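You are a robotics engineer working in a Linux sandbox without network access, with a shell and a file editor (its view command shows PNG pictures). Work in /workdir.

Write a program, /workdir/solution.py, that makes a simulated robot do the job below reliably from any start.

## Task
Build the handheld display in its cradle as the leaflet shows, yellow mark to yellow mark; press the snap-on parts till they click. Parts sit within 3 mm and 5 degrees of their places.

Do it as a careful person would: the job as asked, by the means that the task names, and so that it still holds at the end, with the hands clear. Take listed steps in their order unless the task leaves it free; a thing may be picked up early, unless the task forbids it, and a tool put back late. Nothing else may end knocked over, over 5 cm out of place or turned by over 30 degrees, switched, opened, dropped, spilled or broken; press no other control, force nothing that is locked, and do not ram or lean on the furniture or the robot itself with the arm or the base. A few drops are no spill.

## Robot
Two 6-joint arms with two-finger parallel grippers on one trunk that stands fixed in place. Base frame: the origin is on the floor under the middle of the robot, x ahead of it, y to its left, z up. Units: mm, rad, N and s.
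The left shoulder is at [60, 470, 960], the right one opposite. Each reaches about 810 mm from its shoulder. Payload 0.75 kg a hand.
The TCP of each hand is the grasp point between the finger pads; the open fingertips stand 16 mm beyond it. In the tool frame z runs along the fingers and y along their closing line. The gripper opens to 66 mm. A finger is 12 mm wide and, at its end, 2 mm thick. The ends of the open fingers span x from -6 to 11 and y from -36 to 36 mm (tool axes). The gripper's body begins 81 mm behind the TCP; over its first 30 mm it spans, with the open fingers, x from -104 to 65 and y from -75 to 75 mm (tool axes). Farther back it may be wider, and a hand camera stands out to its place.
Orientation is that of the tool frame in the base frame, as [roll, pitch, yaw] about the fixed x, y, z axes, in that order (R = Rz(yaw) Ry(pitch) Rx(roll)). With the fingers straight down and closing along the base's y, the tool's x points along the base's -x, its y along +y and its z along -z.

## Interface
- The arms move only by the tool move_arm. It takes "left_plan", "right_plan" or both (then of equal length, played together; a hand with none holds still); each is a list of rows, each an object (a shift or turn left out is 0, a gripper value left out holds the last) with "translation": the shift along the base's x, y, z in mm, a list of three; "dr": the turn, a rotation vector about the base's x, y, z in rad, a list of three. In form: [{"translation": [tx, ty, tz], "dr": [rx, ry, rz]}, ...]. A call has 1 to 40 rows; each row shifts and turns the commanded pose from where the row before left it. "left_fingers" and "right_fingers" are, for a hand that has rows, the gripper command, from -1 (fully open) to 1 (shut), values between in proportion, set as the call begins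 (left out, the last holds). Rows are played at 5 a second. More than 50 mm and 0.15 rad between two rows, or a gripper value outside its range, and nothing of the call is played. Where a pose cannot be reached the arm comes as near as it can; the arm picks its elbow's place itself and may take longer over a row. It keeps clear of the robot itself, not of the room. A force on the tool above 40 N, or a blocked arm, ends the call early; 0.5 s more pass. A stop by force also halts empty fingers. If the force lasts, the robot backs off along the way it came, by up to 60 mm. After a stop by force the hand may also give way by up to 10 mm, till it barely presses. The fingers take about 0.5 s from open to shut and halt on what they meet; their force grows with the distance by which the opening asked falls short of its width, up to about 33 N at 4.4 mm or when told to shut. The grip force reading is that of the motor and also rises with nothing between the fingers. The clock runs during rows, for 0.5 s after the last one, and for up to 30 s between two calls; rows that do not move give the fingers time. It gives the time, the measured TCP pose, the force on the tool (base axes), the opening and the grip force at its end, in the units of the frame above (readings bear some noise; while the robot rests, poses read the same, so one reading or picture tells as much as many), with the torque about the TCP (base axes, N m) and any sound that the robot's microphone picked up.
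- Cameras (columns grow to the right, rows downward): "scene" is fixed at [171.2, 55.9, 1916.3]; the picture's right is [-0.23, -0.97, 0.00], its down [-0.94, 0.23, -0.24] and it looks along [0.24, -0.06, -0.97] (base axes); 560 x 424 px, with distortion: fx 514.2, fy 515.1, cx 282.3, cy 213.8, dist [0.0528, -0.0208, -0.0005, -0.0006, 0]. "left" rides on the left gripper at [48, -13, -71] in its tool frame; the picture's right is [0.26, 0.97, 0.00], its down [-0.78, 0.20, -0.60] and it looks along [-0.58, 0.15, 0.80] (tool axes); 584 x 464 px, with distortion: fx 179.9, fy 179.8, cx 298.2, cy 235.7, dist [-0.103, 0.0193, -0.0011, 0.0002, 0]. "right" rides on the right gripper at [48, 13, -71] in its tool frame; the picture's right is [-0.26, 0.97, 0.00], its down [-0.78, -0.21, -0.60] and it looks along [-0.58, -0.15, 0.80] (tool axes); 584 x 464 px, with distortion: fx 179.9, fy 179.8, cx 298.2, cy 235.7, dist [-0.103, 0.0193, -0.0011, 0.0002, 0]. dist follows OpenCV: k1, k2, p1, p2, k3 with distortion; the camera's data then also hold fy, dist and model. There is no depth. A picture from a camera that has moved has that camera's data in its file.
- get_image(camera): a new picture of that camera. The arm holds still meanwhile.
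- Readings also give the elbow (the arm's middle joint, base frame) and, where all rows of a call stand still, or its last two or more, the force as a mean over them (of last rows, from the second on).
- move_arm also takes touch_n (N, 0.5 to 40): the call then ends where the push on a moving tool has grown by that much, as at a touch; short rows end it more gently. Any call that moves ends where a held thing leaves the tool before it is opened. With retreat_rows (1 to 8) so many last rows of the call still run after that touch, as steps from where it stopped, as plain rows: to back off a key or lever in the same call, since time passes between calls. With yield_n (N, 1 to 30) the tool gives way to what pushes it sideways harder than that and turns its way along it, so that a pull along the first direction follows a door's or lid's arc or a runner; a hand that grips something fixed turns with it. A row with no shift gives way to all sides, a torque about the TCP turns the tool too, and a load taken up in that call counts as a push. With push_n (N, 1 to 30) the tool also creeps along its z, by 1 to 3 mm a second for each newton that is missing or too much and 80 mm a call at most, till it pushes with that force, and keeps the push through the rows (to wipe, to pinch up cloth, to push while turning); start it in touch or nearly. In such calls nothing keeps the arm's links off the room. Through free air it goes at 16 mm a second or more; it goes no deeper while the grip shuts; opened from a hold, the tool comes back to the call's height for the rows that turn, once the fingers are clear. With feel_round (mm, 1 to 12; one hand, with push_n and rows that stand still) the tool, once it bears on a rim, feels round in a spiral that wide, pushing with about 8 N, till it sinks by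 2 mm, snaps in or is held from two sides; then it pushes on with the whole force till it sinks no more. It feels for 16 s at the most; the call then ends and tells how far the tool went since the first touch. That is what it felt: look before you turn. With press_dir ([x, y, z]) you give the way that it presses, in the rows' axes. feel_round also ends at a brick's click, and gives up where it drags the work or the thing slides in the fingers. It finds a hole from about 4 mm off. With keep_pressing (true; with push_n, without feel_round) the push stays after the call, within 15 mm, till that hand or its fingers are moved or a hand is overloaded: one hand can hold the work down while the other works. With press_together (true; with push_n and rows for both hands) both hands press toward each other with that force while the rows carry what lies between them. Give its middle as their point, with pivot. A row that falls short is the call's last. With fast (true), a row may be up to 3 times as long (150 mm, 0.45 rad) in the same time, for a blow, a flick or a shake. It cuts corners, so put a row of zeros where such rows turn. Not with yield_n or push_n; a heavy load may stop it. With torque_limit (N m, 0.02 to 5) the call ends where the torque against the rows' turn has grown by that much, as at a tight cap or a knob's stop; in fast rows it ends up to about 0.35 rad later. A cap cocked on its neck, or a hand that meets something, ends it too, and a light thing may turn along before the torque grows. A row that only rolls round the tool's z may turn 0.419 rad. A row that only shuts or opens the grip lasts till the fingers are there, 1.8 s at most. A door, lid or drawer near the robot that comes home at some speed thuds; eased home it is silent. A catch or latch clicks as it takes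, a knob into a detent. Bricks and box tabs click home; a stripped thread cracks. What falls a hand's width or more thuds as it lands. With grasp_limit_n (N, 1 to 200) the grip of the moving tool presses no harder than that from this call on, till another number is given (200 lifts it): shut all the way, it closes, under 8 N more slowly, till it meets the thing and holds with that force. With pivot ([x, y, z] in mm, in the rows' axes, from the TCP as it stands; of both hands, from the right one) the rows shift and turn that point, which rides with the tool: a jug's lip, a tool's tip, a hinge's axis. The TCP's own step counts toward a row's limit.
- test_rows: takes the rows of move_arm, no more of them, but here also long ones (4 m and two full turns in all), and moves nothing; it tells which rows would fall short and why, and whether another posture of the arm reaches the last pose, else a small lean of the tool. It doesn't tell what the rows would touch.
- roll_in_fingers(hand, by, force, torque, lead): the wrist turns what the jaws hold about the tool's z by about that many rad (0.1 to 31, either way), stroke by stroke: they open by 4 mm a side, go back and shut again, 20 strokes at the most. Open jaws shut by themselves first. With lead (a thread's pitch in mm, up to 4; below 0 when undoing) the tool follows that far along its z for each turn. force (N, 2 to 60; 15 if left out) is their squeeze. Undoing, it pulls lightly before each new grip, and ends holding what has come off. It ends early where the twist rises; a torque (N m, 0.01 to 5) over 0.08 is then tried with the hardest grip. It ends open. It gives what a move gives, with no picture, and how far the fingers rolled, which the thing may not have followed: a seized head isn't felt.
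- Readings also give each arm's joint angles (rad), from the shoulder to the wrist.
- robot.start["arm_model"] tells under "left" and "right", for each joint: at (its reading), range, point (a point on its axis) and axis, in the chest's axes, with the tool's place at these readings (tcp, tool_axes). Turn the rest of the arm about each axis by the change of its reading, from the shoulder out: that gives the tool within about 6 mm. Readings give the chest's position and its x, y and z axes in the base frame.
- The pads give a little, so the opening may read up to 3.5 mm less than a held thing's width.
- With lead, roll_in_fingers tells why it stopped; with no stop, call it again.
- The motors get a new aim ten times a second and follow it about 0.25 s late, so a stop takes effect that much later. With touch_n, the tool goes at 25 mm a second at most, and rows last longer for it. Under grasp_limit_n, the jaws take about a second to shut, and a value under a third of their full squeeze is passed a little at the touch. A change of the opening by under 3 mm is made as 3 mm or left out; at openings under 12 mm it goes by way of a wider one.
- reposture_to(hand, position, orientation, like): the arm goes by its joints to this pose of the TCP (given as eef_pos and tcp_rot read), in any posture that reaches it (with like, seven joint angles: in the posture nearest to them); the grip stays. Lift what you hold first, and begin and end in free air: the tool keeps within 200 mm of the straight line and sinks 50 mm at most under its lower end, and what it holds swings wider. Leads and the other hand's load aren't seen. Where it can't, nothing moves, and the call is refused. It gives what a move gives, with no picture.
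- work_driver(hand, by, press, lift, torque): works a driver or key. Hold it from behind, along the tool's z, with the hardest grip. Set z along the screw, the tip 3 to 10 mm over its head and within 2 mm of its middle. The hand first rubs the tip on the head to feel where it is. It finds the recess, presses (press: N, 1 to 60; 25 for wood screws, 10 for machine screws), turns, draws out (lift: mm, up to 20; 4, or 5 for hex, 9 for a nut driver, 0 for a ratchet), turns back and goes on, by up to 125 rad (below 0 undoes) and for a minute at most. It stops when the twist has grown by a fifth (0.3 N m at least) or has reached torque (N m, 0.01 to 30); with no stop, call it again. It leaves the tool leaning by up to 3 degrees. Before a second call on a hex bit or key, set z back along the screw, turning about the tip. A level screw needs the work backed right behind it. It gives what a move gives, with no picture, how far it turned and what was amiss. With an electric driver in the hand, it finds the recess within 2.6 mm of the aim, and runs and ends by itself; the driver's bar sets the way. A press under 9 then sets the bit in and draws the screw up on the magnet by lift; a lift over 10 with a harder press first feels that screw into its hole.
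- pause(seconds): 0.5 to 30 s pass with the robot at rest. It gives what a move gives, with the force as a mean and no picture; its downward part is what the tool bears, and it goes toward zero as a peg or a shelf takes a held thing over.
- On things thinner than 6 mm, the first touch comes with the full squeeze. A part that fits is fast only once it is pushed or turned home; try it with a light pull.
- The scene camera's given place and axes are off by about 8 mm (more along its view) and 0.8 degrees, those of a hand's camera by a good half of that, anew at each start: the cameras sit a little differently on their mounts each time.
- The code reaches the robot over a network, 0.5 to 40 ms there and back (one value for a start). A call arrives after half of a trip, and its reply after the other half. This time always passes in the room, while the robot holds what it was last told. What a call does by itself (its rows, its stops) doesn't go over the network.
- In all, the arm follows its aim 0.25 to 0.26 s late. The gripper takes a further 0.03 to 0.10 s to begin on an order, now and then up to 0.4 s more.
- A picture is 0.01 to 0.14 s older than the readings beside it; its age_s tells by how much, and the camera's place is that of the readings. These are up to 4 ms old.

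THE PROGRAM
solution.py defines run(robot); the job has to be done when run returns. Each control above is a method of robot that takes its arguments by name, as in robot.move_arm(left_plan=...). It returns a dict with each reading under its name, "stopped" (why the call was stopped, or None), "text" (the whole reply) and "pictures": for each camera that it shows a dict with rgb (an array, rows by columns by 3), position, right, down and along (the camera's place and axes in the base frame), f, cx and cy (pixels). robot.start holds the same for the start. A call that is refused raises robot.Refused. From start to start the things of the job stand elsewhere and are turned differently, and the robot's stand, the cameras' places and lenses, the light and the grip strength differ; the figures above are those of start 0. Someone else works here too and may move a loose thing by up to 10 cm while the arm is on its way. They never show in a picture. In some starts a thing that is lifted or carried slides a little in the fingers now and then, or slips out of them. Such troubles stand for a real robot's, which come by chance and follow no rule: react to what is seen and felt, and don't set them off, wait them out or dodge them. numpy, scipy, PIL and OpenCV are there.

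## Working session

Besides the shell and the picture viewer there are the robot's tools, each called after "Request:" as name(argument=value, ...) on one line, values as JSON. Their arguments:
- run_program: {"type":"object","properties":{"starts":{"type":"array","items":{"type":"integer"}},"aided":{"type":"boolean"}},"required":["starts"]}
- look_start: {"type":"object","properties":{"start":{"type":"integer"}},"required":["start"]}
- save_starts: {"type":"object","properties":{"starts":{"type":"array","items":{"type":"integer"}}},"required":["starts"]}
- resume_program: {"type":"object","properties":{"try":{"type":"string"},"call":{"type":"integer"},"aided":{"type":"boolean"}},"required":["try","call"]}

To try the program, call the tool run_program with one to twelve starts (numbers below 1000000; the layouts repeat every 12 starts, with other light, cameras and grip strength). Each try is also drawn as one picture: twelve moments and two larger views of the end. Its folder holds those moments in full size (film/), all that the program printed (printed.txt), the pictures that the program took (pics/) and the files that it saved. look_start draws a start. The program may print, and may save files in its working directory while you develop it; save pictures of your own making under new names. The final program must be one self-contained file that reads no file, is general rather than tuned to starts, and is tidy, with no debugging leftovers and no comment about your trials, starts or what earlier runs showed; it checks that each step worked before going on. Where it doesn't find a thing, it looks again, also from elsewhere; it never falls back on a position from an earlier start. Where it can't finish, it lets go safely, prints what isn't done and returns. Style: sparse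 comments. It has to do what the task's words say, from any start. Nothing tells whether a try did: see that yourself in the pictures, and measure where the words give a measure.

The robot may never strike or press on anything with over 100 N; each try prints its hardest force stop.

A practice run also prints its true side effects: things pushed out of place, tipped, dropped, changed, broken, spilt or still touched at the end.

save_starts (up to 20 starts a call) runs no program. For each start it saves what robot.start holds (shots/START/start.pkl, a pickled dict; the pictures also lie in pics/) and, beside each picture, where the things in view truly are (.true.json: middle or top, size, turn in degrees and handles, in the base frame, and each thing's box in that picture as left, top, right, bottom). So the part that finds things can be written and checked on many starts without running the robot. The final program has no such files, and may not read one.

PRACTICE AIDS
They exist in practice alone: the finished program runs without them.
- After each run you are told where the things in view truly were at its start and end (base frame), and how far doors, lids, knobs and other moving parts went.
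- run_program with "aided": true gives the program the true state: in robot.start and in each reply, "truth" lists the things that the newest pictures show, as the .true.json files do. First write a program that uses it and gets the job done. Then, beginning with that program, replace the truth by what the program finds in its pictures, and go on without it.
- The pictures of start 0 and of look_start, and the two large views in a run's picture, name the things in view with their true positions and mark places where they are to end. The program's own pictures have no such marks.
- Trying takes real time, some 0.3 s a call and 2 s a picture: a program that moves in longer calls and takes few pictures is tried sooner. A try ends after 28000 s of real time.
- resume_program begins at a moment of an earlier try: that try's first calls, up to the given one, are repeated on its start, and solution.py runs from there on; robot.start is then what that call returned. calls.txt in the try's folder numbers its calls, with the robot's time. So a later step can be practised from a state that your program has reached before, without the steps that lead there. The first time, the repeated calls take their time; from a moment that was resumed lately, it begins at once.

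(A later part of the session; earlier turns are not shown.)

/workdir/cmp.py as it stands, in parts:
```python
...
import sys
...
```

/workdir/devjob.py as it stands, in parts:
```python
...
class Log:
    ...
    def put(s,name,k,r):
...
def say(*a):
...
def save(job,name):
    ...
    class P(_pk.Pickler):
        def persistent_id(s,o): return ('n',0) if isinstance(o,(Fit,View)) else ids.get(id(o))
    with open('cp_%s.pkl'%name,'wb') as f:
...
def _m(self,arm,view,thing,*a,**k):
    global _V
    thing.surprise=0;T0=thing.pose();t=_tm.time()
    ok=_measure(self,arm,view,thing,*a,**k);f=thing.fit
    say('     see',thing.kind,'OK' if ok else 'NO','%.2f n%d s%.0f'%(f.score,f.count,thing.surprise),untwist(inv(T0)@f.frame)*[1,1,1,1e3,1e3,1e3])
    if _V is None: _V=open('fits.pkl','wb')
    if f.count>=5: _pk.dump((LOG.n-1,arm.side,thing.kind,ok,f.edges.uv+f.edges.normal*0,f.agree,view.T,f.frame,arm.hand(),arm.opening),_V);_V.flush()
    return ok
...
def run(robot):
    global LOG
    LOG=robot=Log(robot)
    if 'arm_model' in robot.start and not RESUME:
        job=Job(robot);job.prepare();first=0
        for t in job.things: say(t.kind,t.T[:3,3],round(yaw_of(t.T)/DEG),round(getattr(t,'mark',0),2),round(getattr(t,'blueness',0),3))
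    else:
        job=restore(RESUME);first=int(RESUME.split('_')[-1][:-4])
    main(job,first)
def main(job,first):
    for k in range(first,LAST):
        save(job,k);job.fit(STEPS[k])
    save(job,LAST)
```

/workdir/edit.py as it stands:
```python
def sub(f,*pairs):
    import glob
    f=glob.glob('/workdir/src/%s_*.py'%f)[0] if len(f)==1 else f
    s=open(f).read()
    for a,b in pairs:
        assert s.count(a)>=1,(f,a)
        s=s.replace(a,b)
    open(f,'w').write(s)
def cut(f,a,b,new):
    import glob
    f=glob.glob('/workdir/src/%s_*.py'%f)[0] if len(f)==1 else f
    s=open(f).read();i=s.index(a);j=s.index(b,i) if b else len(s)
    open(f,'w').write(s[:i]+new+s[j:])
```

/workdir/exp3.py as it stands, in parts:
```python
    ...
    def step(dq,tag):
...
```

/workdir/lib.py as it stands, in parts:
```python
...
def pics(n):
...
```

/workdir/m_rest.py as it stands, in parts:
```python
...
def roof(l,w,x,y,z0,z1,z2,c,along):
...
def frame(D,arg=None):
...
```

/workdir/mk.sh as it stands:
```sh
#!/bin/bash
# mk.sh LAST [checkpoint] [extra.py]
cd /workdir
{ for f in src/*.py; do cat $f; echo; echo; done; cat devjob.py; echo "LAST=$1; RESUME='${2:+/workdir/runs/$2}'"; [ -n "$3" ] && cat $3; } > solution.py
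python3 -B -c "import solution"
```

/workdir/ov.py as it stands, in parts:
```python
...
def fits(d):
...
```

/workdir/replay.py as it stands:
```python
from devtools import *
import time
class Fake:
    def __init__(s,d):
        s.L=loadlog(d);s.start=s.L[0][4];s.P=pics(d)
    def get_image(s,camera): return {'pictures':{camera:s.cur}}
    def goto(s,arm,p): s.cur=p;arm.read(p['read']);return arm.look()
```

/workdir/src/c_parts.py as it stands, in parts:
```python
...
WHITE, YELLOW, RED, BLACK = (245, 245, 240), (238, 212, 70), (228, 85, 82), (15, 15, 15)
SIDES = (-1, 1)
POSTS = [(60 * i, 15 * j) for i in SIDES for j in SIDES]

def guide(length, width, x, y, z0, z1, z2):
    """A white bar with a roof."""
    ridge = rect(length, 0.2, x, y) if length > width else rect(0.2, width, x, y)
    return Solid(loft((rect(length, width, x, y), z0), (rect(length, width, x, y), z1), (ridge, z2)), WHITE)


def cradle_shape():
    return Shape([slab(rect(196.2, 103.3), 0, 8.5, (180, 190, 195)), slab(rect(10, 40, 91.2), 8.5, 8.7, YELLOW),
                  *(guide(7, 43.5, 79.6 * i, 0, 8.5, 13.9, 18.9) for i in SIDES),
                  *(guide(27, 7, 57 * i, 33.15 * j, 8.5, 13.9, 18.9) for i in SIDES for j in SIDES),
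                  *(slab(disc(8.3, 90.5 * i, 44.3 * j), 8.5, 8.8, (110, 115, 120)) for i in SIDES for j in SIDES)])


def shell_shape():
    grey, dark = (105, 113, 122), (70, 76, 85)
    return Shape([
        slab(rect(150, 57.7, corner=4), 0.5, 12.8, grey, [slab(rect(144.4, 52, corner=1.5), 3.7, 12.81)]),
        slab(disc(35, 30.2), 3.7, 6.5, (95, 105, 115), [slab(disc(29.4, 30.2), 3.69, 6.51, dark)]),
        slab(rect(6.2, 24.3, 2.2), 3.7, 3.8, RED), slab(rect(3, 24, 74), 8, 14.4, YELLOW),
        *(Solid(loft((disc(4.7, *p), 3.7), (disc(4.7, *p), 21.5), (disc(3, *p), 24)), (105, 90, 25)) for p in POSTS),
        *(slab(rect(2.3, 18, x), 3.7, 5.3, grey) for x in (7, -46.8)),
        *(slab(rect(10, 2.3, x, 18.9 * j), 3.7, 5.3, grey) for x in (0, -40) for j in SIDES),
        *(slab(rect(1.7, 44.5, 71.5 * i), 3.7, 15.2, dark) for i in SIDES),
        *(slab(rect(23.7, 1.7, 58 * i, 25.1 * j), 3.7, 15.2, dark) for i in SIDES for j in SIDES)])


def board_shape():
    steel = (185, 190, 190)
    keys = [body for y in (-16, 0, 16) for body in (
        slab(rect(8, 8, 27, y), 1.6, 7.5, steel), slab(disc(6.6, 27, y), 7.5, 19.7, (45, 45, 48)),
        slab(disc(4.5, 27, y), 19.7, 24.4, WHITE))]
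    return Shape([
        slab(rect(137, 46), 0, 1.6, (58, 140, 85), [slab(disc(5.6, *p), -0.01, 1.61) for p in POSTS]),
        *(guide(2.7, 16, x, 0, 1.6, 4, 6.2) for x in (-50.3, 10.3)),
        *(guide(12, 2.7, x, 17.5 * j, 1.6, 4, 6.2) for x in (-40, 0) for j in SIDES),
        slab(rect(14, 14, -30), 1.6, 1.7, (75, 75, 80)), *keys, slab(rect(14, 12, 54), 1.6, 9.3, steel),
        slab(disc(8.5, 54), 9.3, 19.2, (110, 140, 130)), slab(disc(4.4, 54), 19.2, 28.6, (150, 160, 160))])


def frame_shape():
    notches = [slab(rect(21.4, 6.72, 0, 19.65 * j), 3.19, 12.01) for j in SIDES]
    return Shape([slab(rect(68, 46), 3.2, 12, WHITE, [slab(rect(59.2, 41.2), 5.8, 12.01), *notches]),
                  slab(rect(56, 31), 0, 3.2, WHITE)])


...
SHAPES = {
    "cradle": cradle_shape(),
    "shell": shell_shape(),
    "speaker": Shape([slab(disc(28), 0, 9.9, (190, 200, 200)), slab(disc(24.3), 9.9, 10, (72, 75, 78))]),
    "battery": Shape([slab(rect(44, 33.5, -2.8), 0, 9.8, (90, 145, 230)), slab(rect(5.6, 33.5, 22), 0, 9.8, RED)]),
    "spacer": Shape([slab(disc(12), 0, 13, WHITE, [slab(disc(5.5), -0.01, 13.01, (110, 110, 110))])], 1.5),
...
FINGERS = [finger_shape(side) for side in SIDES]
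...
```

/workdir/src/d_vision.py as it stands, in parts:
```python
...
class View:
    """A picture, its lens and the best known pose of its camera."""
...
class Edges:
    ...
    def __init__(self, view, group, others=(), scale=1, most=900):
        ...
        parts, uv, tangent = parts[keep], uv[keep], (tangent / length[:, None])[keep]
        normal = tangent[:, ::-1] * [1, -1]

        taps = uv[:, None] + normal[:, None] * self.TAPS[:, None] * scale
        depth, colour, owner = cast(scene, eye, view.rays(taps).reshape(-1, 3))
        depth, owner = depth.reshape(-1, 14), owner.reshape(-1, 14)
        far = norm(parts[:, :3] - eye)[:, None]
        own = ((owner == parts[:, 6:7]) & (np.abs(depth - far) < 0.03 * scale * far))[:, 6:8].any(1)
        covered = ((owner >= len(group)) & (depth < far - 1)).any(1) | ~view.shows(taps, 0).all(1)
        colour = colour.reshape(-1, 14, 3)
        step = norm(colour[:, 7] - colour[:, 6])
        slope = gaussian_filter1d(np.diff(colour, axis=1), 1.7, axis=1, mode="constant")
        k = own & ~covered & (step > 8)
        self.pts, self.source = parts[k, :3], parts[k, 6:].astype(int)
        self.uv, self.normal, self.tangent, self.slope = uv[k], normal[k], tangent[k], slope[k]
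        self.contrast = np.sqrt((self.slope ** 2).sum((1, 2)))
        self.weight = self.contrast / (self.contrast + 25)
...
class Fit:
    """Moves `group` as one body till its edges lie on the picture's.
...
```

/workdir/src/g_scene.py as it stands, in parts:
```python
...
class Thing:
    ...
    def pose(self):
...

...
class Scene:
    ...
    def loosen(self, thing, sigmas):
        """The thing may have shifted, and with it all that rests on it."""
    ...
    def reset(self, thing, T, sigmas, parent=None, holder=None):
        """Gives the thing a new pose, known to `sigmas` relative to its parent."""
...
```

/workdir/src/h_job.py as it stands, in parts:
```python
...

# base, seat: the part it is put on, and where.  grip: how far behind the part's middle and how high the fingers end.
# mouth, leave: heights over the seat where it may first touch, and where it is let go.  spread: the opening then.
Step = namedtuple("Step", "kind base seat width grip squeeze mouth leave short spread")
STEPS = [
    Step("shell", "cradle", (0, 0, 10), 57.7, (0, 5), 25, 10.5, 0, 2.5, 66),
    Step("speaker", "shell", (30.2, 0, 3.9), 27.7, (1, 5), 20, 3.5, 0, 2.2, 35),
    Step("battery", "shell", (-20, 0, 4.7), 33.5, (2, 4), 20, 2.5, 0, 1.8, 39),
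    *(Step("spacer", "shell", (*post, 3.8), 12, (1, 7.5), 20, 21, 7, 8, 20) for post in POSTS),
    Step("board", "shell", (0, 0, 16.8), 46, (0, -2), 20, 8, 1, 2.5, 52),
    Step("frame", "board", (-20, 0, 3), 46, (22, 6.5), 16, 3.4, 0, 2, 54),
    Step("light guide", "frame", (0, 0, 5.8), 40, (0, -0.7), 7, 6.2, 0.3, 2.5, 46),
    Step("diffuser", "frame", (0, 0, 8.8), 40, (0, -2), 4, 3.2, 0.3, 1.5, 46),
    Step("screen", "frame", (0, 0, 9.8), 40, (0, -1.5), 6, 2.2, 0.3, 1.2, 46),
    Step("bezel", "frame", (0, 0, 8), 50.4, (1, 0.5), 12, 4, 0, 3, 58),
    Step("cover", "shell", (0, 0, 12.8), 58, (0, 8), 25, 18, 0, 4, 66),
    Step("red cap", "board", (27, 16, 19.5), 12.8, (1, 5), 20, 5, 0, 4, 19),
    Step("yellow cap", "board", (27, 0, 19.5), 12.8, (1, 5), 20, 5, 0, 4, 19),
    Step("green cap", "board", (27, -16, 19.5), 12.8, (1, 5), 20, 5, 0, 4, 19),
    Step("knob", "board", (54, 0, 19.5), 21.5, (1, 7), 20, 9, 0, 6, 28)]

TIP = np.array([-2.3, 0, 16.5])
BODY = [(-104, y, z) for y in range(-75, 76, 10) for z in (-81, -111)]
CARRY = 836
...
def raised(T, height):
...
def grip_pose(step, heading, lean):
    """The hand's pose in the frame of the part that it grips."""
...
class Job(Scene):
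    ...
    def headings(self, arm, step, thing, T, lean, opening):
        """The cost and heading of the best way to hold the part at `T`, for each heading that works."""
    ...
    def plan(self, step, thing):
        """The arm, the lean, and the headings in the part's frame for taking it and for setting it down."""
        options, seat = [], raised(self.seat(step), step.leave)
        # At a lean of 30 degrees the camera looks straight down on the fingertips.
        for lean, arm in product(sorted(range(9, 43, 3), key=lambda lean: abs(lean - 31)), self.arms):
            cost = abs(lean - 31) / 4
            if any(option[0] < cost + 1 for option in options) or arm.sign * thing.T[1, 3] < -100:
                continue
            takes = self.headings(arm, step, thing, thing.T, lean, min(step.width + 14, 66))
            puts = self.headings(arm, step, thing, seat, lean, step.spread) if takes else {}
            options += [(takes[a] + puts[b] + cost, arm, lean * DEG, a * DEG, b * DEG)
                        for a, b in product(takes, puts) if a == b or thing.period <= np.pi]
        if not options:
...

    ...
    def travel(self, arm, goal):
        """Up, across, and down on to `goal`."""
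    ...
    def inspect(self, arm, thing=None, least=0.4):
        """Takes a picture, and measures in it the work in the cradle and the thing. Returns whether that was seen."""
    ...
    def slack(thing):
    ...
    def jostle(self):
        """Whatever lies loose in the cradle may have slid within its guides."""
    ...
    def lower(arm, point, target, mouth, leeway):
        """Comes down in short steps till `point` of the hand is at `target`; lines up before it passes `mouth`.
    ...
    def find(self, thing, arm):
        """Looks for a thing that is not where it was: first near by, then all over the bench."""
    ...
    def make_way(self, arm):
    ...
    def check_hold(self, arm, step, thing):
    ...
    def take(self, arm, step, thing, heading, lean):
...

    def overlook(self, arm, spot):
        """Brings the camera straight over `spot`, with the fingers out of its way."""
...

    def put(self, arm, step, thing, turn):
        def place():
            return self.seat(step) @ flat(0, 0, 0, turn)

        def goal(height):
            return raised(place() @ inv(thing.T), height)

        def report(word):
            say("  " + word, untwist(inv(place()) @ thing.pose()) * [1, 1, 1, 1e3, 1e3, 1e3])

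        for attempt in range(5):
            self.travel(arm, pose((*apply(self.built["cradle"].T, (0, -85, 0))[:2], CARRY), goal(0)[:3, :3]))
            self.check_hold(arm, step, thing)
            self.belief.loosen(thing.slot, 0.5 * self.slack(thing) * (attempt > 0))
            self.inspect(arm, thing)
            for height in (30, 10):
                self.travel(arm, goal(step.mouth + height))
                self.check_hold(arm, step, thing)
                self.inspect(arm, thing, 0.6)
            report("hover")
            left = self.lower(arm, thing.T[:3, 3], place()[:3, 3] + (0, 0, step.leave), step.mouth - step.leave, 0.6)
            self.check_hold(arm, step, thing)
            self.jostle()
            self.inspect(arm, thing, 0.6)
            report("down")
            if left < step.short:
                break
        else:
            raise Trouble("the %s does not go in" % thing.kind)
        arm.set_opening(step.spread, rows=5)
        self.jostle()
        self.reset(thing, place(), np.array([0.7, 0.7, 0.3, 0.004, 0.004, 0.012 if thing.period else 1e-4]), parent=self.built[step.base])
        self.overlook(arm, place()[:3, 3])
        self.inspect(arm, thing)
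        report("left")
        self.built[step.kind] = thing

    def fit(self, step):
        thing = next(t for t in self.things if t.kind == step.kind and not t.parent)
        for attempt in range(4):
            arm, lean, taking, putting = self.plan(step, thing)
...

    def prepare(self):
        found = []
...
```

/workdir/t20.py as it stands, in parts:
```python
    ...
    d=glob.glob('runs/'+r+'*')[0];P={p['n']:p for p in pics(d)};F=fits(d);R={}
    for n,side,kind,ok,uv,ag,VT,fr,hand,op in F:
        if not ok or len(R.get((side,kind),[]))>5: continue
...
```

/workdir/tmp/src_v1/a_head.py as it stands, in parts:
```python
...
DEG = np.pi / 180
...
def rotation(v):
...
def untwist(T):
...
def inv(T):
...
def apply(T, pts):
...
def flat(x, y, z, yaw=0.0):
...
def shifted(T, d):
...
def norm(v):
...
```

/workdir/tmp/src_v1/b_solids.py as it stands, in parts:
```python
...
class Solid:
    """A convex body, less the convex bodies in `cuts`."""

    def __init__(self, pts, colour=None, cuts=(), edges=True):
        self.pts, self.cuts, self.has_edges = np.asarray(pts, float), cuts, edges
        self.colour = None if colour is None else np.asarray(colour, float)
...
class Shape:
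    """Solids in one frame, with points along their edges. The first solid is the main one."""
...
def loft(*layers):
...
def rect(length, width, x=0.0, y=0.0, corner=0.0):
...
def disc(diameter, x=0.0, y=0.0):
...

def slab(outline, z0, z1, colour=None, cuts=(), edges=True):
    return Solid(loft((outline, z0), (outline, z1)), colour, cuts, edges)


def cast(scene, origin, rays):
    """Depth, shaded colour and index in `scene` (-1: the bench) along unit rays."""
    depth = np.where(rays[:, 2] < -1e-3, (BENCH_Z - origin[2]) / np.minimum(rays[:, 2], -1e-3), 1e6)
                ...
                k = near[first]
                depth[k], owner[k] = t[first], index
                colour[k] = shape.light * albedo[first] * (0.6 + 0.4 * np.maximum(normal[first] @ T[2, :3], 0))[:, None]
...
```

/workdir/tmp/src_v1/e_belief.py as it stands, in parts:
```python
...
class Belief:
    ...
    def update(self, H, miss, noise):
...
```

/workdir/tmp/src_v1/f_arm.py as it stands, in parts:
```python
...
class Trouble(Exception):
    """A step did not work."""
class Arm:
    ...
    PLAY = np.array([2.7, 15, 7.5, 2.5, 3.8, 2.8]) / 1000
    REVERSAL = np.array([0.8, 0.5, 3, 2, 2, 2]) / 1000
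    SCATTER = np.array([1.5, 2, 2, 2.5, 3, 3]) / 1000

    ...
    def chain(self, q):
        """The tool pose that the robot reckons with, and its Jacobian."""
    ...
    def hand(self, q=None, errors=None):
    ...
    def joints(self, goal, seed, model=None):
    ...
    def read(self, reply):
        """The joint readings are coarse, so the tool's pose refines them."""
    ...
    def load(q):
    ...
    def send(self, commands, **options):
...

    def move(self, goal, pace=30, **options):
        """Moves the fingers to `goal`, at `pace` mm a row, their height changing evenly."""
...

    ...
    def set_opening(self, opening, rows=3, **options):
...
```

View /workdir/tmp/a.png

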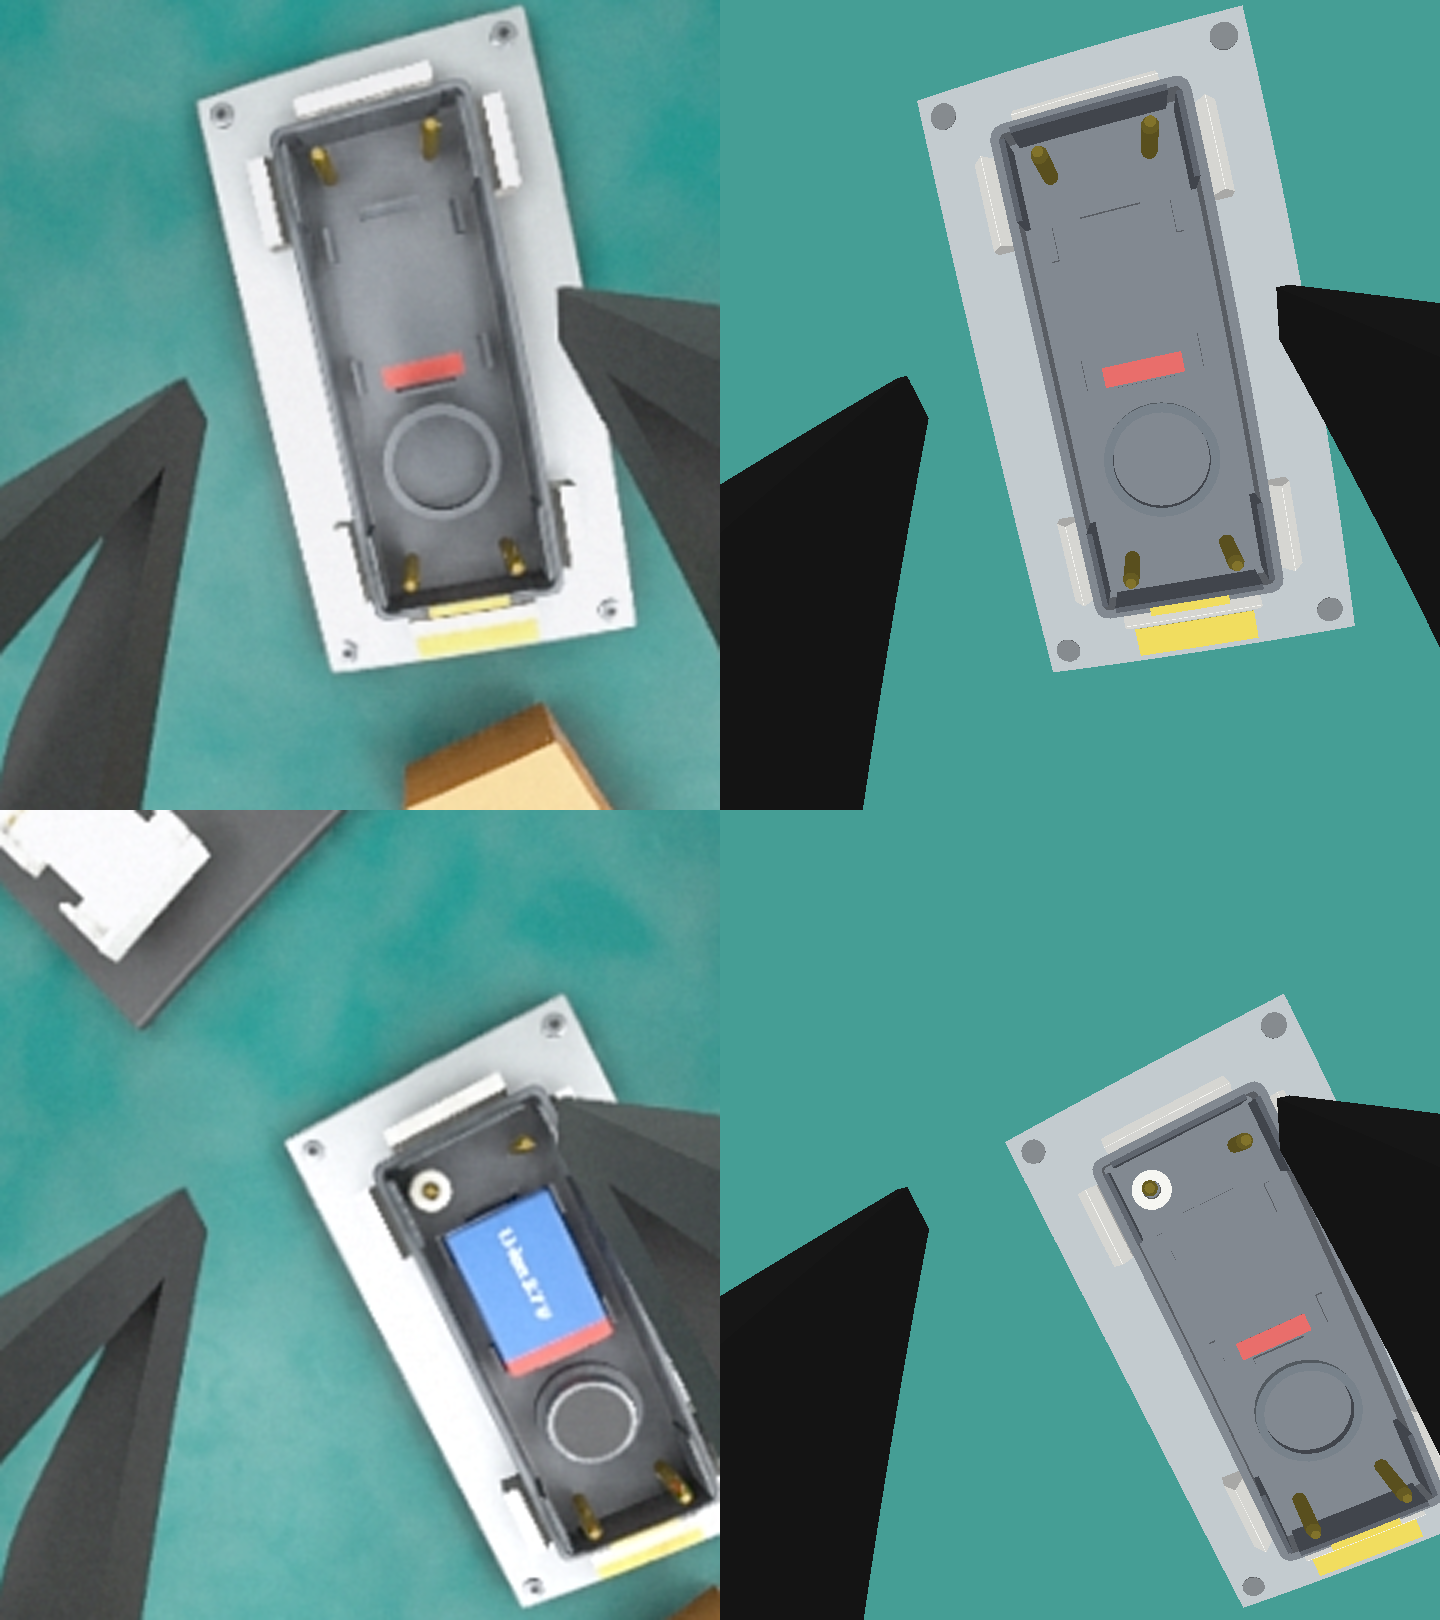

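```bash
cd /workdir; cat > t22.py <<'E'
# consistency of a thing's place over the cradle among untouched pictures: t22.py kind runs...
import sys,re
from replay import *
from ov import fits
G=load(*'abcdefg');globals().update({k:G[k] for k in ('View','Fit','SHAPES','FINGERS','pose','untwist','inv','flat','twist')})
np.set_printoptions(precision=2,suppress=True,linewidth=200)
kind=sys.argv[1];ALL=[];SC=[]
for r in sys.argv[2:]:
    d=glob.glob('runs/'+r+'*')[0];P={p['n']:p for p in pics(d)};F=fits(d)
    txt=open(d+'/say.txt').read()
    cuts=[int(m) for m in re.findall(r'^(\d+) +down',txt,re.M)]
    cp={int(b):int(a) for a,b in re.findall(r'^(\d+) CHECKPOINT (\d+)',txt,re.M)}
    groups={}
    for N in sorted({e[0] for e in F}):
        E=[e for e in F if e[0]==N];K={e[2]:e for e in E}
        if kind not in K or 'cradle' not in K or N in cuts or (kind=='shell' and not cp[1]<=N<=cp[7]+40 ) or abs(untwist(inv(K['cradle'][7])@K[kind][7])[2]-{'shell':10,'board':26.8,'frame':29.8}[kind])>3: continue
        v=View(P[N]);v.T=E[0][6];hand,op=E[0][8:10]
        sc={k:(SHAPES[k],e[7]) for k,e in K.items()}
        S=K['shell'][7]
        if N>cp[2]: sc['speaker']=(SHAPES['speaker'],S@pose((30.2,0,4)))
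        if N>cp[3]: sc['battery']=(SHAPES['battery'],S@pose((-20,0,4.7)))
        if N>cp[10]: sc['lg']=(SHAPES['light guide'],K['frame'][7]@pose((0,0,5.8)))
        fing=[(s,hand@pose((0,k*op/2,0))) for k,s in zip((-1,1),FINGERS)]
        fr=K['cradle'][7];c=Fit(v,[sc['cradle']],fr,np.diag([.7,.7,.7,.003,.003,.003])**2,[b for k,b in sc.items() if k!='cradle']+fing)
        rel=inv(fr)@K[kind][7];fr=c.frame@flat(*rel[:2,3],{'shell':10,'board':26.8,'frame':29.8}[kind],G['yaw_of'](rel))
        f=Fit(v,[(SHAPES[kind],fr)],fr,np.diag([1,1,.3,.002,.002,.01])**2,[b for k,b in sc.items() if k!=kind]+fing)
        if f.count>=12:
            rel=inv(c.frame)@f.frame
            groups.setdefault(sum(N>x for x in cuts),[]).append((*rel[:2,3],G['wrap'](G['yaw_of'](rel),np.pi)*50,N));SC.append((c.score,f.score))
    for g in groups.values():
        g=np.array(g)
        if len(g)>2:
            e=g[:,:3]-np.median(g[:,:3],0);ALL+=list(e)
            for x,n in zip(e,g[:,3]):
                if abs(x).max()>.7: print(r,int(n),x)
ALL=np.array(ALL);print(len(ALL),'rms',np.sqrt((ALL**2).mean(0)),'scores',np.mean(SC,0),np.min(SC,0))
E
python3 t22.py shell 023_start109 023_start110 023_start111 | tail -12
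python3 - <<'E'
from edit import *
sub('b',('''    """A convex body, less the convex bodies in `cuts`."""

    def __init__(self, pts, colour=None, cuts=(), edges=True):
        self.pts, self.cuts, self.has_edges = np.asarray(pts, float), cuts, edges''','''    """A convex body, less the convex bodies in `cuts`. A vague one looks too different in each light to go by."""

    def __init__(self, pts, colour=None, cuts=(), edges=True, vague=False):
        self.pts, self.cuts, self.has_edges, self.vague = np.asarray(pts, float), cuts, edges and not vague, vague'''),
('''def slab(outline, z0, z1, colour=None, cuts=(), edges=True):
    return Solid(loft((outline, z0), (outline, z1)), colour, cuts, edges)''','''def slab(outline, z0, z1, *looks, **options):
    return Solid(loft((outline, z0), (outline, z1)), *looks, **options)'''),
('t[first], index','t[first], -2 if solid.vague else index'),('(-1: the bench)','(-1: the bench, -2: something vague)'))
sub('d',('covered = ((owner >= len(group)) & (depth < far - 1)).any(1)','covered = ((owner >= len(group)) & (depth < far - 1) | (owner == -2)).any(1)'))
cut('c','def guide(','def board_shape','''def guide(length, width, x, y, z0, z1, z2):
    """A white bar with a roof."""
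    ridge = rect(length, 0.2, x, y) if length > width else rect(0.2, width, x, y)
    return Solid(loft((rect(length, width, x, y), z0), (rect(length, width, x, y), z1), (ridge, z2)), WHITE, vague=True)


def cradle_shape():
    return Shape([slab(rect(196.2, 103.3), 0, 8.5, (205, 212, 215)), slab(rect(10, 40, 91.2), 8.5, 8.7, (240, 228, 110)),
                  *(guide(7, 43.5, 79.6 * i, 0, 8.5, 13.9, 18.9) for i in SIDES),
                  *(guide(27, 7, 57 * i, 33.15 * j, 8.5, 13.9, 18.9) for i in SIDES for j in SIDES),
                  *(slab(disc(3.6, 90.5 * i, 44.3 * j), 8.5, 8.8, (70, 72, 75)) for i in SIDES for j in SIDES)])


def shell_shape():
    grey, dark = (95, 100, 108), (60, 64, 70)
    return Shape([
        slab(rect(150, 57.7, corner=4), 0.5, 12.8, grey, [slab(rect(144.4, 52, corner=1.5), 3.7, 12.81, edges=False)]),
        slab(disc(35, 30.2), 3.7, 6.5, (125, 130, 138), [slab(disc(29.4, 30.2), 3.69, 6.51, dark)]),
        slab(rect(6.2, 24.3, 2.2), 3.7, 4.5, RED), slab(rect(3, 24, 74), 8, 14.4, YELLOW),
        *(slab(disc(4.7, *p), 3.7, 21.5, (125, 100, 25)) for p in POSTS),
        *(Solid(loft((disc(4.7, *p), 21.5), (disc(2.4, *p), 24)), (200, 160, 60)) for p in POSTS),
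        *(slab(rect(1.7, 44.5, 71.5 * i), 3.7, 15.2, dark, edges=False) for i in SIDES),
        *(slab(rect(23.7, 1.7, 58 * i, 25.1 * j), 3.7, 15.2, dark, edges=False) for i in SIDES for j in SIDES)])


''')
E
python3 t22.py shell 023_start109 023_start110 023_start111 | tail -12
```

```text
023_start110 179 [-1.23 -0.07 -0.09]
023_start110 181 [-1.05 -0.06 -0.05]
023_start110 194 [1.76 0.25 0.09]
023_start110 213 [1.72 0.22 0.18]
023_start110 231 [1.91 0.2  0.  ]
023_start110 391 [ 0.14  3.26 -0.07]
023_start111 170 [ 1.56 -0.15  0.01]
023_start111 190 [ 1.36  0.03 -0.01]
023_start111 193 [-1.43  0.11  0.17]
023_start111 195 [-1.36 -0.03 -0.08]
023_start111 231 [0.25 1.51 0.05]
89 rms [0.66 0.41 0.12] scores [0.72 0.47] [0.62 0.32]
023_start111 231 [0.07 1.19 0.27]
89 rms [0.25 0.2  0.13] scores [0.83 0.62] [0.75 0.37]
```

```bash
cd /workdir; python3 t22.py board 023_start109 023_start110 023_start111 | tail -8; python3 t22.py frame 023_start109 023_start110 023_start111 | tail -12; python3 cmp.py 023_start110 4 200 120 380 310 406 441 && echo ok
```

```text
023_start109 467 [0.88 0.   0.02]
023_start111 430 [ 0.04 -1.77 -0.05]
15 rms [0.31 0.48 0.1 ] scores [0.82 0.71] [0.78 0.53]
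okTraceback (most recent call last):
  File "/workdir/t22.py", line 22, in <module>
    if N>cp[10]: sc['lg']=(SHAPES['light guide'],K['frame'][7]@pose((0,0,5.8)))
                                                 ~^^^^^^^^^
KeyError: 'frame'
```

View /workdir/tmp/a.png

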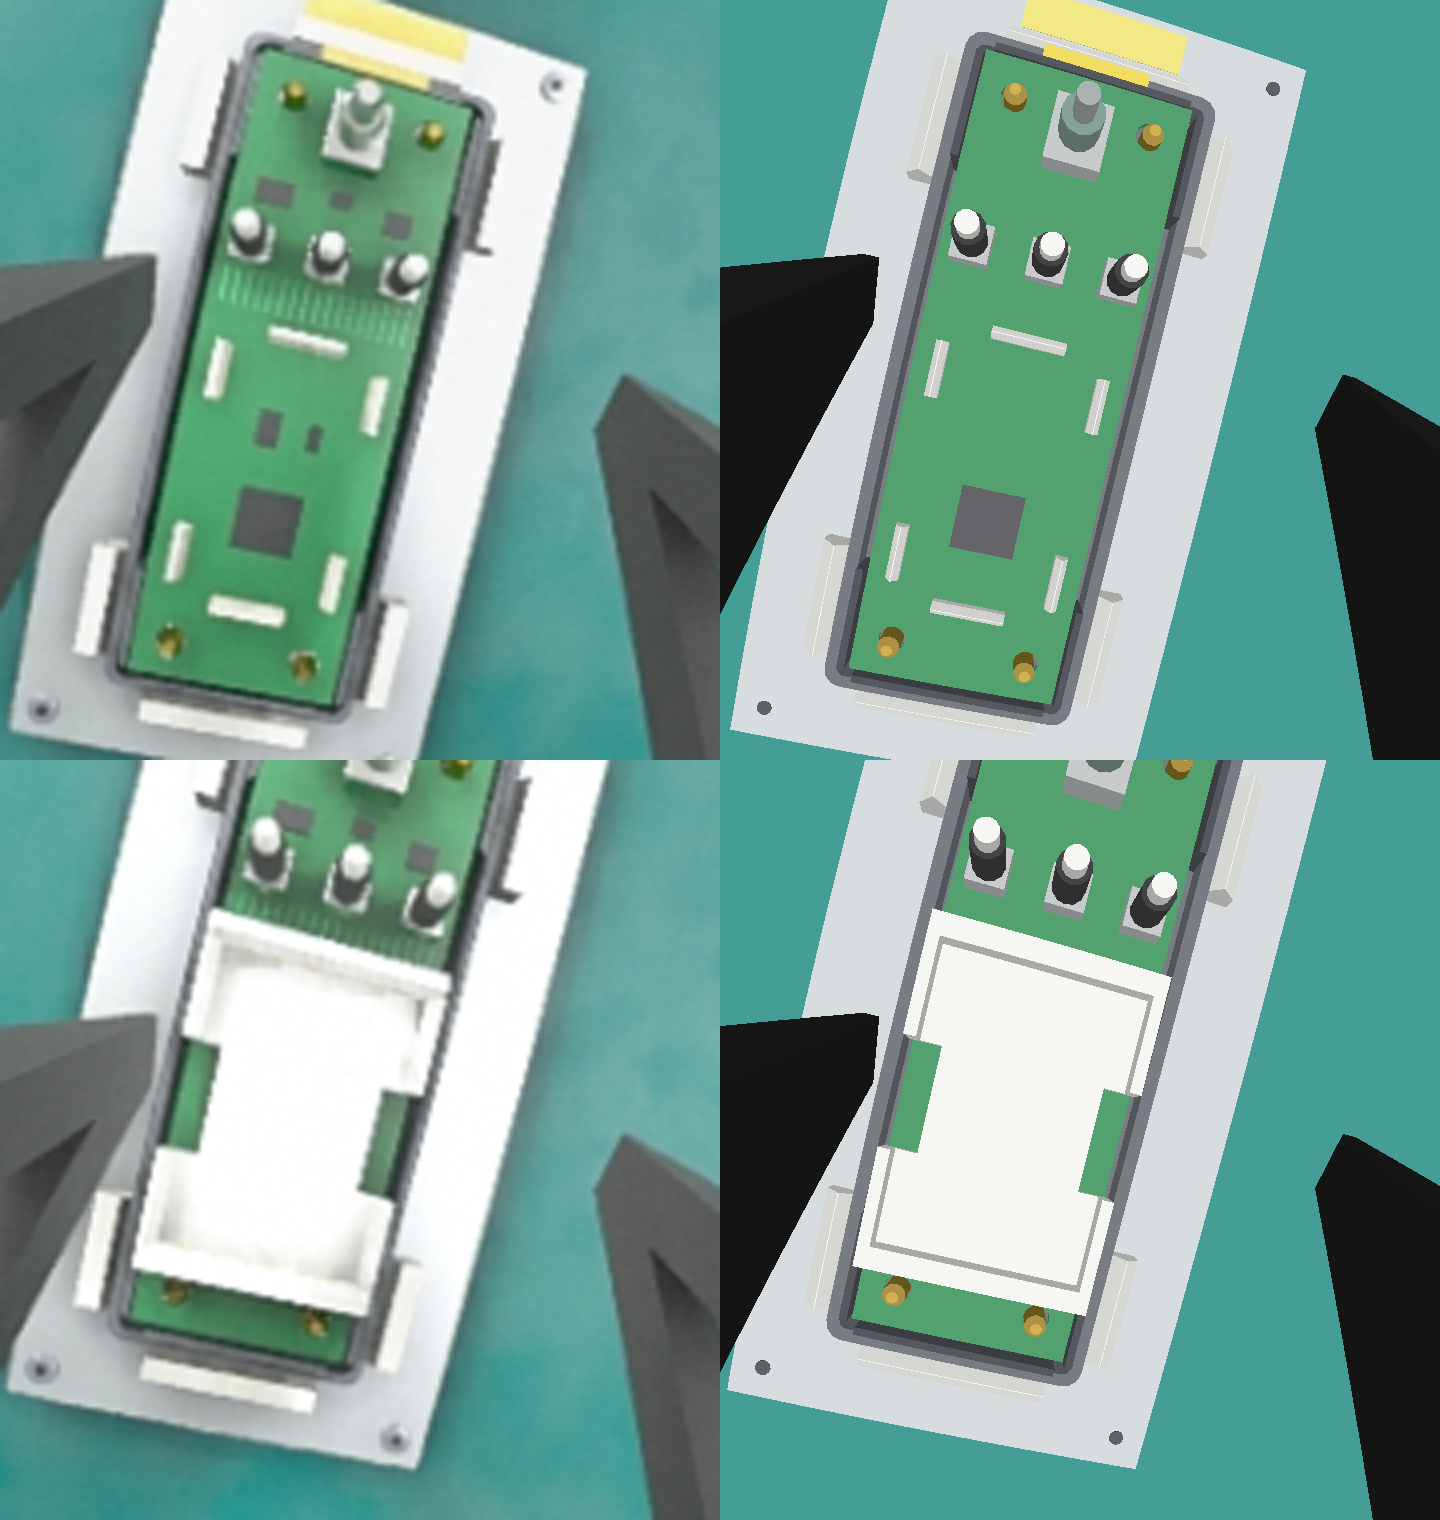

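```bash
cd /workdir; python3 - <<'E'
from edit import *
sub('c',('def guide(length, width, x, y, z0, z1, z2):','def guide(length, width, x, y, z0, z1, z2, vague=False):'),('WHITE, vague=True)','WHITE, vague=vague)'),
 ('13.9, 18.9)','13.9, 18.9, True)'),('slab(rect(59.2, 41.2), 5.8, 12.01)','slab(rect(59.2, 41.2), 5.8, 12.01, WHITE, edges=False)'))
sub('t22.py',("if N>cp[10]:","if N>cp[10] and 'frame' in K:"))
E
python3 t22.py board 023_start109 023_start110 023_start111 | tail -5; python3 t22.py frame 023_start109 023_start110 023_start111 | tail -5; python3 - <<'E'
import pickle
L=pickle.load(open('/workdir/tmp/layouts.pkl','rb'))
print(type(L)); 
for k in (L if isinstance(L,dict) else range(len(L))): print(k,str(L[k])[:0], [(n[:9],tuple(int(x) for x in v)) for n,v in []])
print(str(L[0])[:1500])
E
```

```text
45 rms [0.12 0.09 0.07] scores [0.81 0.7 ] [0.77 0.59]
12 rms [0.18 0.12 0.1 ] scores [0.82 0.85] [0.78 0.74]
<class 'dict'>
0  []
1  []
2  []
3  []
4  []
5  []
6  []
7  []
8  []
9  []
10  []
11  []
{('back shell', (356.0, -126.0)): {'name': 'back shell', 'centre': [356.0, -126.0, 752.0], 'size': [150.0, 58.0, 24.0], 'yaw': -111.0, 'tilt': 0, 'foot_top_z': [740.0, 764.0], 'box': [117, 76, 217, 170]}, ('round speaker', (441.0, -402.0)): {'name': 'round speaker', 'centre': [441.0, -402.0, 745.0], 'size': [28.0, 28.0, 10.0], 'yaw': -122.0, 'tilt': 0, 'foot_top_z': [740.0, 750.0], 'box': [10, 129, 43, 149]}, ('white spacer', (631.0, -244.0)): {'name': 'white spacer', 'centre': [631.0, -244.0, 752.0], 'size': [12.0, 12.0, 13.0], 'yaw': -87.0, 'tilt': 0, 'foot_top_z': [746.0, 759.0]}, ('white spacer', (634.0, -296.0)): {'name': 'white spacer', 'centre': [634.0, -296.0, 752.0], 'size': [12.0, 12.0, 13.0], 'yaw': -87.0, 'tilt': 0, 'foot_top_z': [746.0, 759.0]}, ('white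 spacer', (636.0, -348.0)): {'name': 'white spacer', 'centre': [636.0, -348.0, 752.0], 'size': [12.0, 12.0, 13.0], 'yaw': -87.0, 'tilt': 0, 'foot_top_z': [746.0, 759.0]}, ('white spacer', (639.0, -400.0)): {'name': 'white spacer', 'centre': [639.0, -400.0, 752.0], 'size': [12.0, 12.0, 13.0], 'yaw': -87.0, 'tilt': 0, 'foot_top_z': [746.0, 759.0]}, ('circuit board', (342.0, 342.0)): {'name': 'circuit board', 'centre': [342.0, 342.0, 771.0], 'size': [137.0, 46.0, 29.0], 'yaw': -100.0, 'tilt': 0, 'foot_top_z': [757.0, 786.0], 'box': [382, 159, 449, 211]}, ('light guide', (434.0, 365.0)): {'name': 'light guide', 'centre': [434.0, 365.0, 758.0], 'size': [58.0, 40.0, 3.0], 'yaw': -105.0, 'tilt': 0, 'foot_top_z': [757.0, 7
```

```bash
cd /workdir; cat t14.py
```

```text
from replay import *
import sys
G=load(*'abcdefgh');globals().update(G)
np.set_printoptions(precision=1,suppress=True,linewidth=220)
LAY=pickle.load(open('tmp/layouts.pkl','rb'))
NAME={'shell':'back shell','speaker':'round speaker','spacer':'white spacer','board':'circuit board','screen':'black screen','frame':'backlight frame','bezel':'steel bezel','cover':'front cover','red cap':'red key cap','yellow cap':'yellow key cap','green cap':'green key cap','knob':'black wheel cap'}
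def truth(lay,kind):
    o=[t for t in LAY[lay].values() if t['name']==NAME.get(kind,kind) and 'yaw' in t]
    if not o and kind in('green cap','knob'):
        y=np.array(truth(lay,'yellow cap')[0]['centre']);r=np.array(truth(lay,'red cap')[0]['centre'])
        o=[{'centre':y+(y-r)*(1 if kind=='green cap' else 2),'yaw':0}]
    return o[:4 if kind=='spacer' else 1]
if __name__=='__main__':
  R=Fake('runs/018_start108')
  for lay in map(int,sys.argv[1:]):
    J=Job(R);J.built['cradle']=J.add('cradle',flat(500,-8,740,-np.pi/2));t0=time.time()
    for k in {s.kind for s in STEPS}:
        for t in truth(lay,k): J.add(k,flat(*t['centre'][:2],WAITING[k][0],t['yaw']*DEG))
    out=[]
    for step in STEPS:
        c=[t for t in J.things if t.kind==step.kind and not t.parent]
        if not c: out.append(step.kind+' missing');continue
        thing=c[0];seat=J.seat(step)
        try:
            arm,lean,a,b=J.plan(step,thing)
            out.append('%s %s%.0f (%.0f/%.0f %.0f/%.0f)'%(step.kind[:5],arm.side[0],lean/DEG,wrap(a+yaw_of(thing.T))/DEG,J.headroom(thing.T@grip_pose(step,a,lean),min(step.width+14,66),thing),wrap(b+yaw_of(seat))/DEG,J.headroom(raised(seat,step.leave)@grip_pose(step,b,lean),step.spread,thing)))
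        except Trouble as e: out.append(step.kind+' FAIL')
        thing.T=seat;thing.parent=J.built[step.base];J.built[step.kind]=thing
    print(lay,'%.0fs'%(time.time()-t0),'; '.join(out))
```

```bash
cd /workdir; python3 - <<'E'
from edit import *
cut('h','# base, seat','TIP =','''# base, seat: the part it is put on, and where.  grip: how far behind the part's middle and how high the fingers end.
# mouth, leave, short: heights over the seat where it may first touch, where it is let go, and what it may lack of that.
# spread: the opening on letting go.  tilt: how much lower one corner goes in.  press: the opening for pressing it home.
Step = namedtuple("Step", "kind base seat width grip squeeze mouth leave short spread tilt press", defaults=(0, None))
STEPS = [
    Step("shell", "cradle", (0, 0, 10), 57.7, (0, 5), 25, 10.5, 0, 2.5, 66),
    Step("speaker", "shell", (30.2, 0, 3.9), 27.7, (1, 5), 20, 3, 0, 1.7, 35),
    Step("battery", "shell", (-20, 0, 4.7), 33.5, (2, 4), 20, 2, 0, 1.3, 39),
    *(Step("spacer", "shell", (*post, 3.8), 12, (1, 7.5), 20, 20.2, 7, 8, 20) for post in POSTS),
    Step("board", "shell", (0, 0, 16.8), 46, (0, -2), 20, 7.2, 1, 2.5, 56),
    Step("frame", "board", (-20, 0, 3), 46, (22, 6.5), 16, 3.4, 0, 2, 58),
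    Step("light guide", "frame", (0, 0, 5.8), 40, (1, -0.7), 7, 6.2, 0, 3, 58, 3.5),
    Step("diffuser", "frame", (0, 0, 8.8), 40, (1, -2), 4, 3.2, 0, 2, 58, -3.2),
    Step("screen", "frame", (0, 0, 9.8), 40, (1, -1.5), 6, 2.2, 0, 1.5, 58, 3),
    Step("bezel", "frame", (0, 0, 8), 50.4, (1, 0.5), 12, 4, 0, 3, 60, press=41),
    Step("cover", "shell", (0, 0, 12.8), 58, (0, 8), 25, 12, 0, 4, 66, press=44),
    Step("red cap", "board", (27, 16, 19.5), 12.8, (1, 5), 20, 5, 0, 4, 19, press=0),
    Step("yellow cap", "board", (27, 0, 19.5), 12.8, (1, 5), 20, 5, 0, 4, 19, press=0),
    Step("green cap", "board", (27, -16, 19.5), 12.8, (1, 5), 20, 5, 0, 4, 19, press=0),
    Step("knob", "board", (54, 0, 19.5), 21.5, (1, 7), 20, 9, 0, 6, 28, press=0)]

''')
sub('h',('''        options, seat = [], raised(self.seat(step), step.leave)
''','''        options = []
'''),('''            puts = self.headings(arm, step, thing, seat, lean, step.spread) if takes else {}''',
'''            puts = self.headings(arm, step, thing, self.entry(arm, step)[0], lean, step.spread) if takes else {}'''),
('''    def overlook(self''','''    def entry(self, arm, step):
        """The pose in which the part is set down, its lowest point, and the way in which it then slides.

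        A sheet has too little room to go in flat. It goes in with one corner low and slides till that corner
        meets the pocket's, in a direction for which only the waist has to turn.
        """
        seat, size = raised(self.seat(step), step.leave), SHAPES[step.kind].high
        if not step.tilt:
            return seat, np.zeros(3), np.zeros(3)
        way = np.cross(seat[:3, 3] - arm.points[1], (0, 0, np.sign(step.tilt)))
        x, y = np.sign(way @ seat[:3, :2])
        turn = rotation(np.array([-y / size[1], x / size[0], 0]) * abs(step.tilt) / 2)
        corner = size * (x, y, 0)
        return seat @ pose(corner - (1.8 * x, 1.8 * y, 0), turn) @ pose(-corner), corner, way / norm(way)

    def slide(self, arm, step, thing, corner, way):
        seat = self.seat(step)
        for _ in range(4):
            lack = ((corner - apply(inv(seat) @ thing.pose(), corner)) * np.sign(corner))[:2].max() + 0.8
            say("   slide", apply(inv(seat) @ thing.pose(), corner) - corner, "F", arm.force)
            if lack < 0.3:
                break
            arm.shift(way * min(1.4 * lack + 0.5, 3))
        return apply(inv(seat) @ thing.pose(), corner)[2]

    def overlook(self'''))
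cut('h','    def put(self','    def prepare(','''    def put(self, arm, step, thing, turn):
        def goal(height):
            return raised(self.entry(arm, step)[0] @ flat(0, 0, 0, turn) @ inv(thing.T), height)

        def report(word):
            say("  " + word, untwist(inv(self.seat(step) @ flat(0, 0, 0, turn * (word != "left"))) @ thing.pose()) * [1, 1, 1, 1e3, 1e3, 1e3])

        for attempt in range(5):
            self.travel(arm, pose((*apply(self.built["cradle"].T, (0, -85, 0))[:2], max(CARRY, goal(25)[2, 3])), goal(0)[:3, :3]))
            self.check_hold(arm, step, thing)
            self.belief.loosen(thing.slot, 0.5 * self.slack(thing) * (attempt > 0))
            self.inspect(arm, thing)
            for height in (30, 10):
                self.travel(arm, goal(step.mouth + height))
                self.check_hold(arm, step, thing)
                self.inspect(arm, thing, 0.6)
            report("hover")
            T, corner, way = self.entry(arm, step)
            beyond = 2 if step.tilt else 0
            left = self.lower(arm, apply(thing.T, corner), apply(T, corner) - (0, 0, beyond), step.mouth - step.leave + beyond,
                              1.0 if step.tilt else 0.6)
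            if step.tilt:
                left = self.slide(arm, step, thing, corner, way)
            self.check_hold(arm, step, thing)
            self.jostle()
            self.inspect(arm, thing, 0.6)
            report("down")
            if left < step.short:
                break
        else:
            raise Trouble("the %s does not go in" % thing.kind)
        arm.set_opening(step.spread, rows=5)
        self.jostle()
        self.reset(thing, self.seat(step), np.array([0.7, 0.7, 0.3 if step.press is None else 1.5, 0.004, 0.004, 0.012 if thing.period else 1e-4]), parent=self.built[step.base])
        self.overlook(arm, thing.T[:3, 3])
        self.inspect(arm, thing)
        report("left")
        self.built[step.kind] = thing

    def snap(self, arm, step, thing, heading, lean):
        def hand():
            return thing.T @ grip_pose(step._replace(grip=(0, thing.shape.face)), heading, lean)

        arm.set_opening(step.press, rows=6)
        self.travel(arm, raised(hand(), 12))
        self.inspect(arm, thing)
        self.lower(arm, TIP, apply(hand(), TIP) - (0, 0, 6), 8, 0.8)
        say("  touch", apply(inv(self.seat(step)) @ arm.hand(), TIP) - (0, 0, thing.shape.face))
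        clicked = arm.press(TIP)
        say("  pressed", clicked, apply(inv(self.seat(step)) @ arm.hand(), TIP) - (0, 0, thing.shape.face))
        self.jostle()
        self.reset(thing, self.seat(step), np.array([0.3, 0.3, 0.7, 0.004, 0.004, 0.005 if thing.period else 1e-4]), parent=self.built[step.base])
        self.overlook(arm, thing.T[:3, 3])
        self.inspect(arm, thing)

    def fit(self, step):
        thing = next(t for t in self.things if t.kind == step.kind and not t.parent)
        for attempt in range(4):
            arm, lean, taking, putting = self.plan(step, thing)
            say(step.kind, arm.side, np.array([lean, taking, putting]) / DEG)
            self.make_way(arm)
            if thing.period <= np.pi:
                turn = taking - putting * bool(thing.period)
                thing.T, taking = thing.T @ flat(0, 0, 0, turn), taking - turn
            try:
                self.take(arm, step, thing, taking, lean)
                self.put(arm, step, thing, putting - taking)
                self.way = arm, step, thing, putting, lean
                return
            except Trouble as trouble:
                say("TROUBLE", trouble)
                if thing.holder and arm.opening > step.width - 4:
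                    raise
                self.find(thing, arm)

''')
sub('f',('''    def move(self, goal''','''    def shift(self, d):
        done = self.send([self.joints(shifted(self.chain(self.command)[0], d), self.command)])
        self.aim = self.q
        return done

    def press(self, point):
        """Leans straight down on `point` of the hand, harder and harder till it clicks, and eases off again."""
        rest, start, down = self.command, apply(self.hand(), point), np.array([0, 0, -1])
        wrench = np.r_[down, np.cross(start - self.hand()[:3, 3], down)]
        per_newton = wrench @ self.chain(self.q)[1] / self.STIFFNESS
        for force in range(4, 50, 4):
            done = self.send([rest + force * per_newton] * 2)
            say("   press", force, apply(self.hand(), point) - start, "F", self.force)
            clicked = "click" in self.reply["text"]
            if clicked or not done or self.force[2] > 34 or norm((apply(self.hand(), point) - start)[:2]) > 3.5:
                break
        if done:
            self.send([rest + share * force * per_newton for share in (0.75, 0.5, 0.25, 0, 0)])
        self.aim = self.q
        return clicked

    def move(self, goal'''),
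('''    REVERSAL =''','''    STIFFNESS = np.array([240, 240, 227, 190, 190, 190]) * 1000
    REVERSAL ='''))
sub('devjob.py',('''        save(job,k);job.fit(STEPS[k])''','''        if not (k==first and RESUME.endswith('p.pkl')):
            save(job,k);job.fit(STEPS[k])
        if STEPS[k].press is not None:
            save(job,'%dp'%k);job.snap(*job.way)'''),("int(RESUME.split('_')[-1][:-4])","int(RESUME.split('_')[-1][:-4].strip('p'))"),
("arm.hand(),arm.opening),_V)","arm.hand(),arm.opening,[(t.kind,t.pose()) for t in self.things]),_V)"),
("def persistent_id(s,o): return ('n',0)","def persistent_id(s,o): return ('t',STEPS.index(o)) if isinstance(o,Step) else ('n',0)"),
("{'g':","{'t':STEPS.__getitem__,'g':"))
sub('t14.py',("raised(seat,step.leave)@","J.entry(arm,step)[0]@"))
sub('t20.py',("hand,op in F","hand,op,*_ in F"))
E
python3 t14.py 4 5; ./mk.sh 18
```

```text
4 3s shell r30 (104/5 90/7); speak r30 (44/5 75/2); batte r30 (65/4 90/2); space r30 (60/14 75/3); space r30 (45/14 60/3); space r30 (45/14 75/3); space r30 (45/14 75/4); board l30 (-86/15 -90/3); frame l30 (-88/24 -90/14); light l30 (-91/16 -90/13); diffu l30 (-88/15 -90/15); scree l30 (-85/16 -90/16); bezel l30 (-88/14 -90/16); cover r30 (90/8 90/22); red c r30 (45/11 60/3); yello r30 (45/11 15/7); green r30 (45/11 15/7); knob r30 (45/13 75/9)
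5 3s shell r30 (102/5 90/7); speak r30 (42/5 75/2); batte r30 (61/4 90/2); space r30 (46/14 75/3); space r30 (46/14 60/3); space r30 (46/14 75/3); space r30 (31/14 75/4); board l30 (-88/15 -90/3); frame l30 (-90/24 -90/14); light l30 (-93/16 -90/13); diffu l30 (-90/15 -90/15); scree l30 (-87/16 -90/16); bezel l30 (-90/14 -90/16); cover r30 (92/8 90/22); red c r30 (46/11 60/3); yello r30 (46/11 15/7); green r30 (45/11 15/7); knob r30 (30/13 75/9)
```

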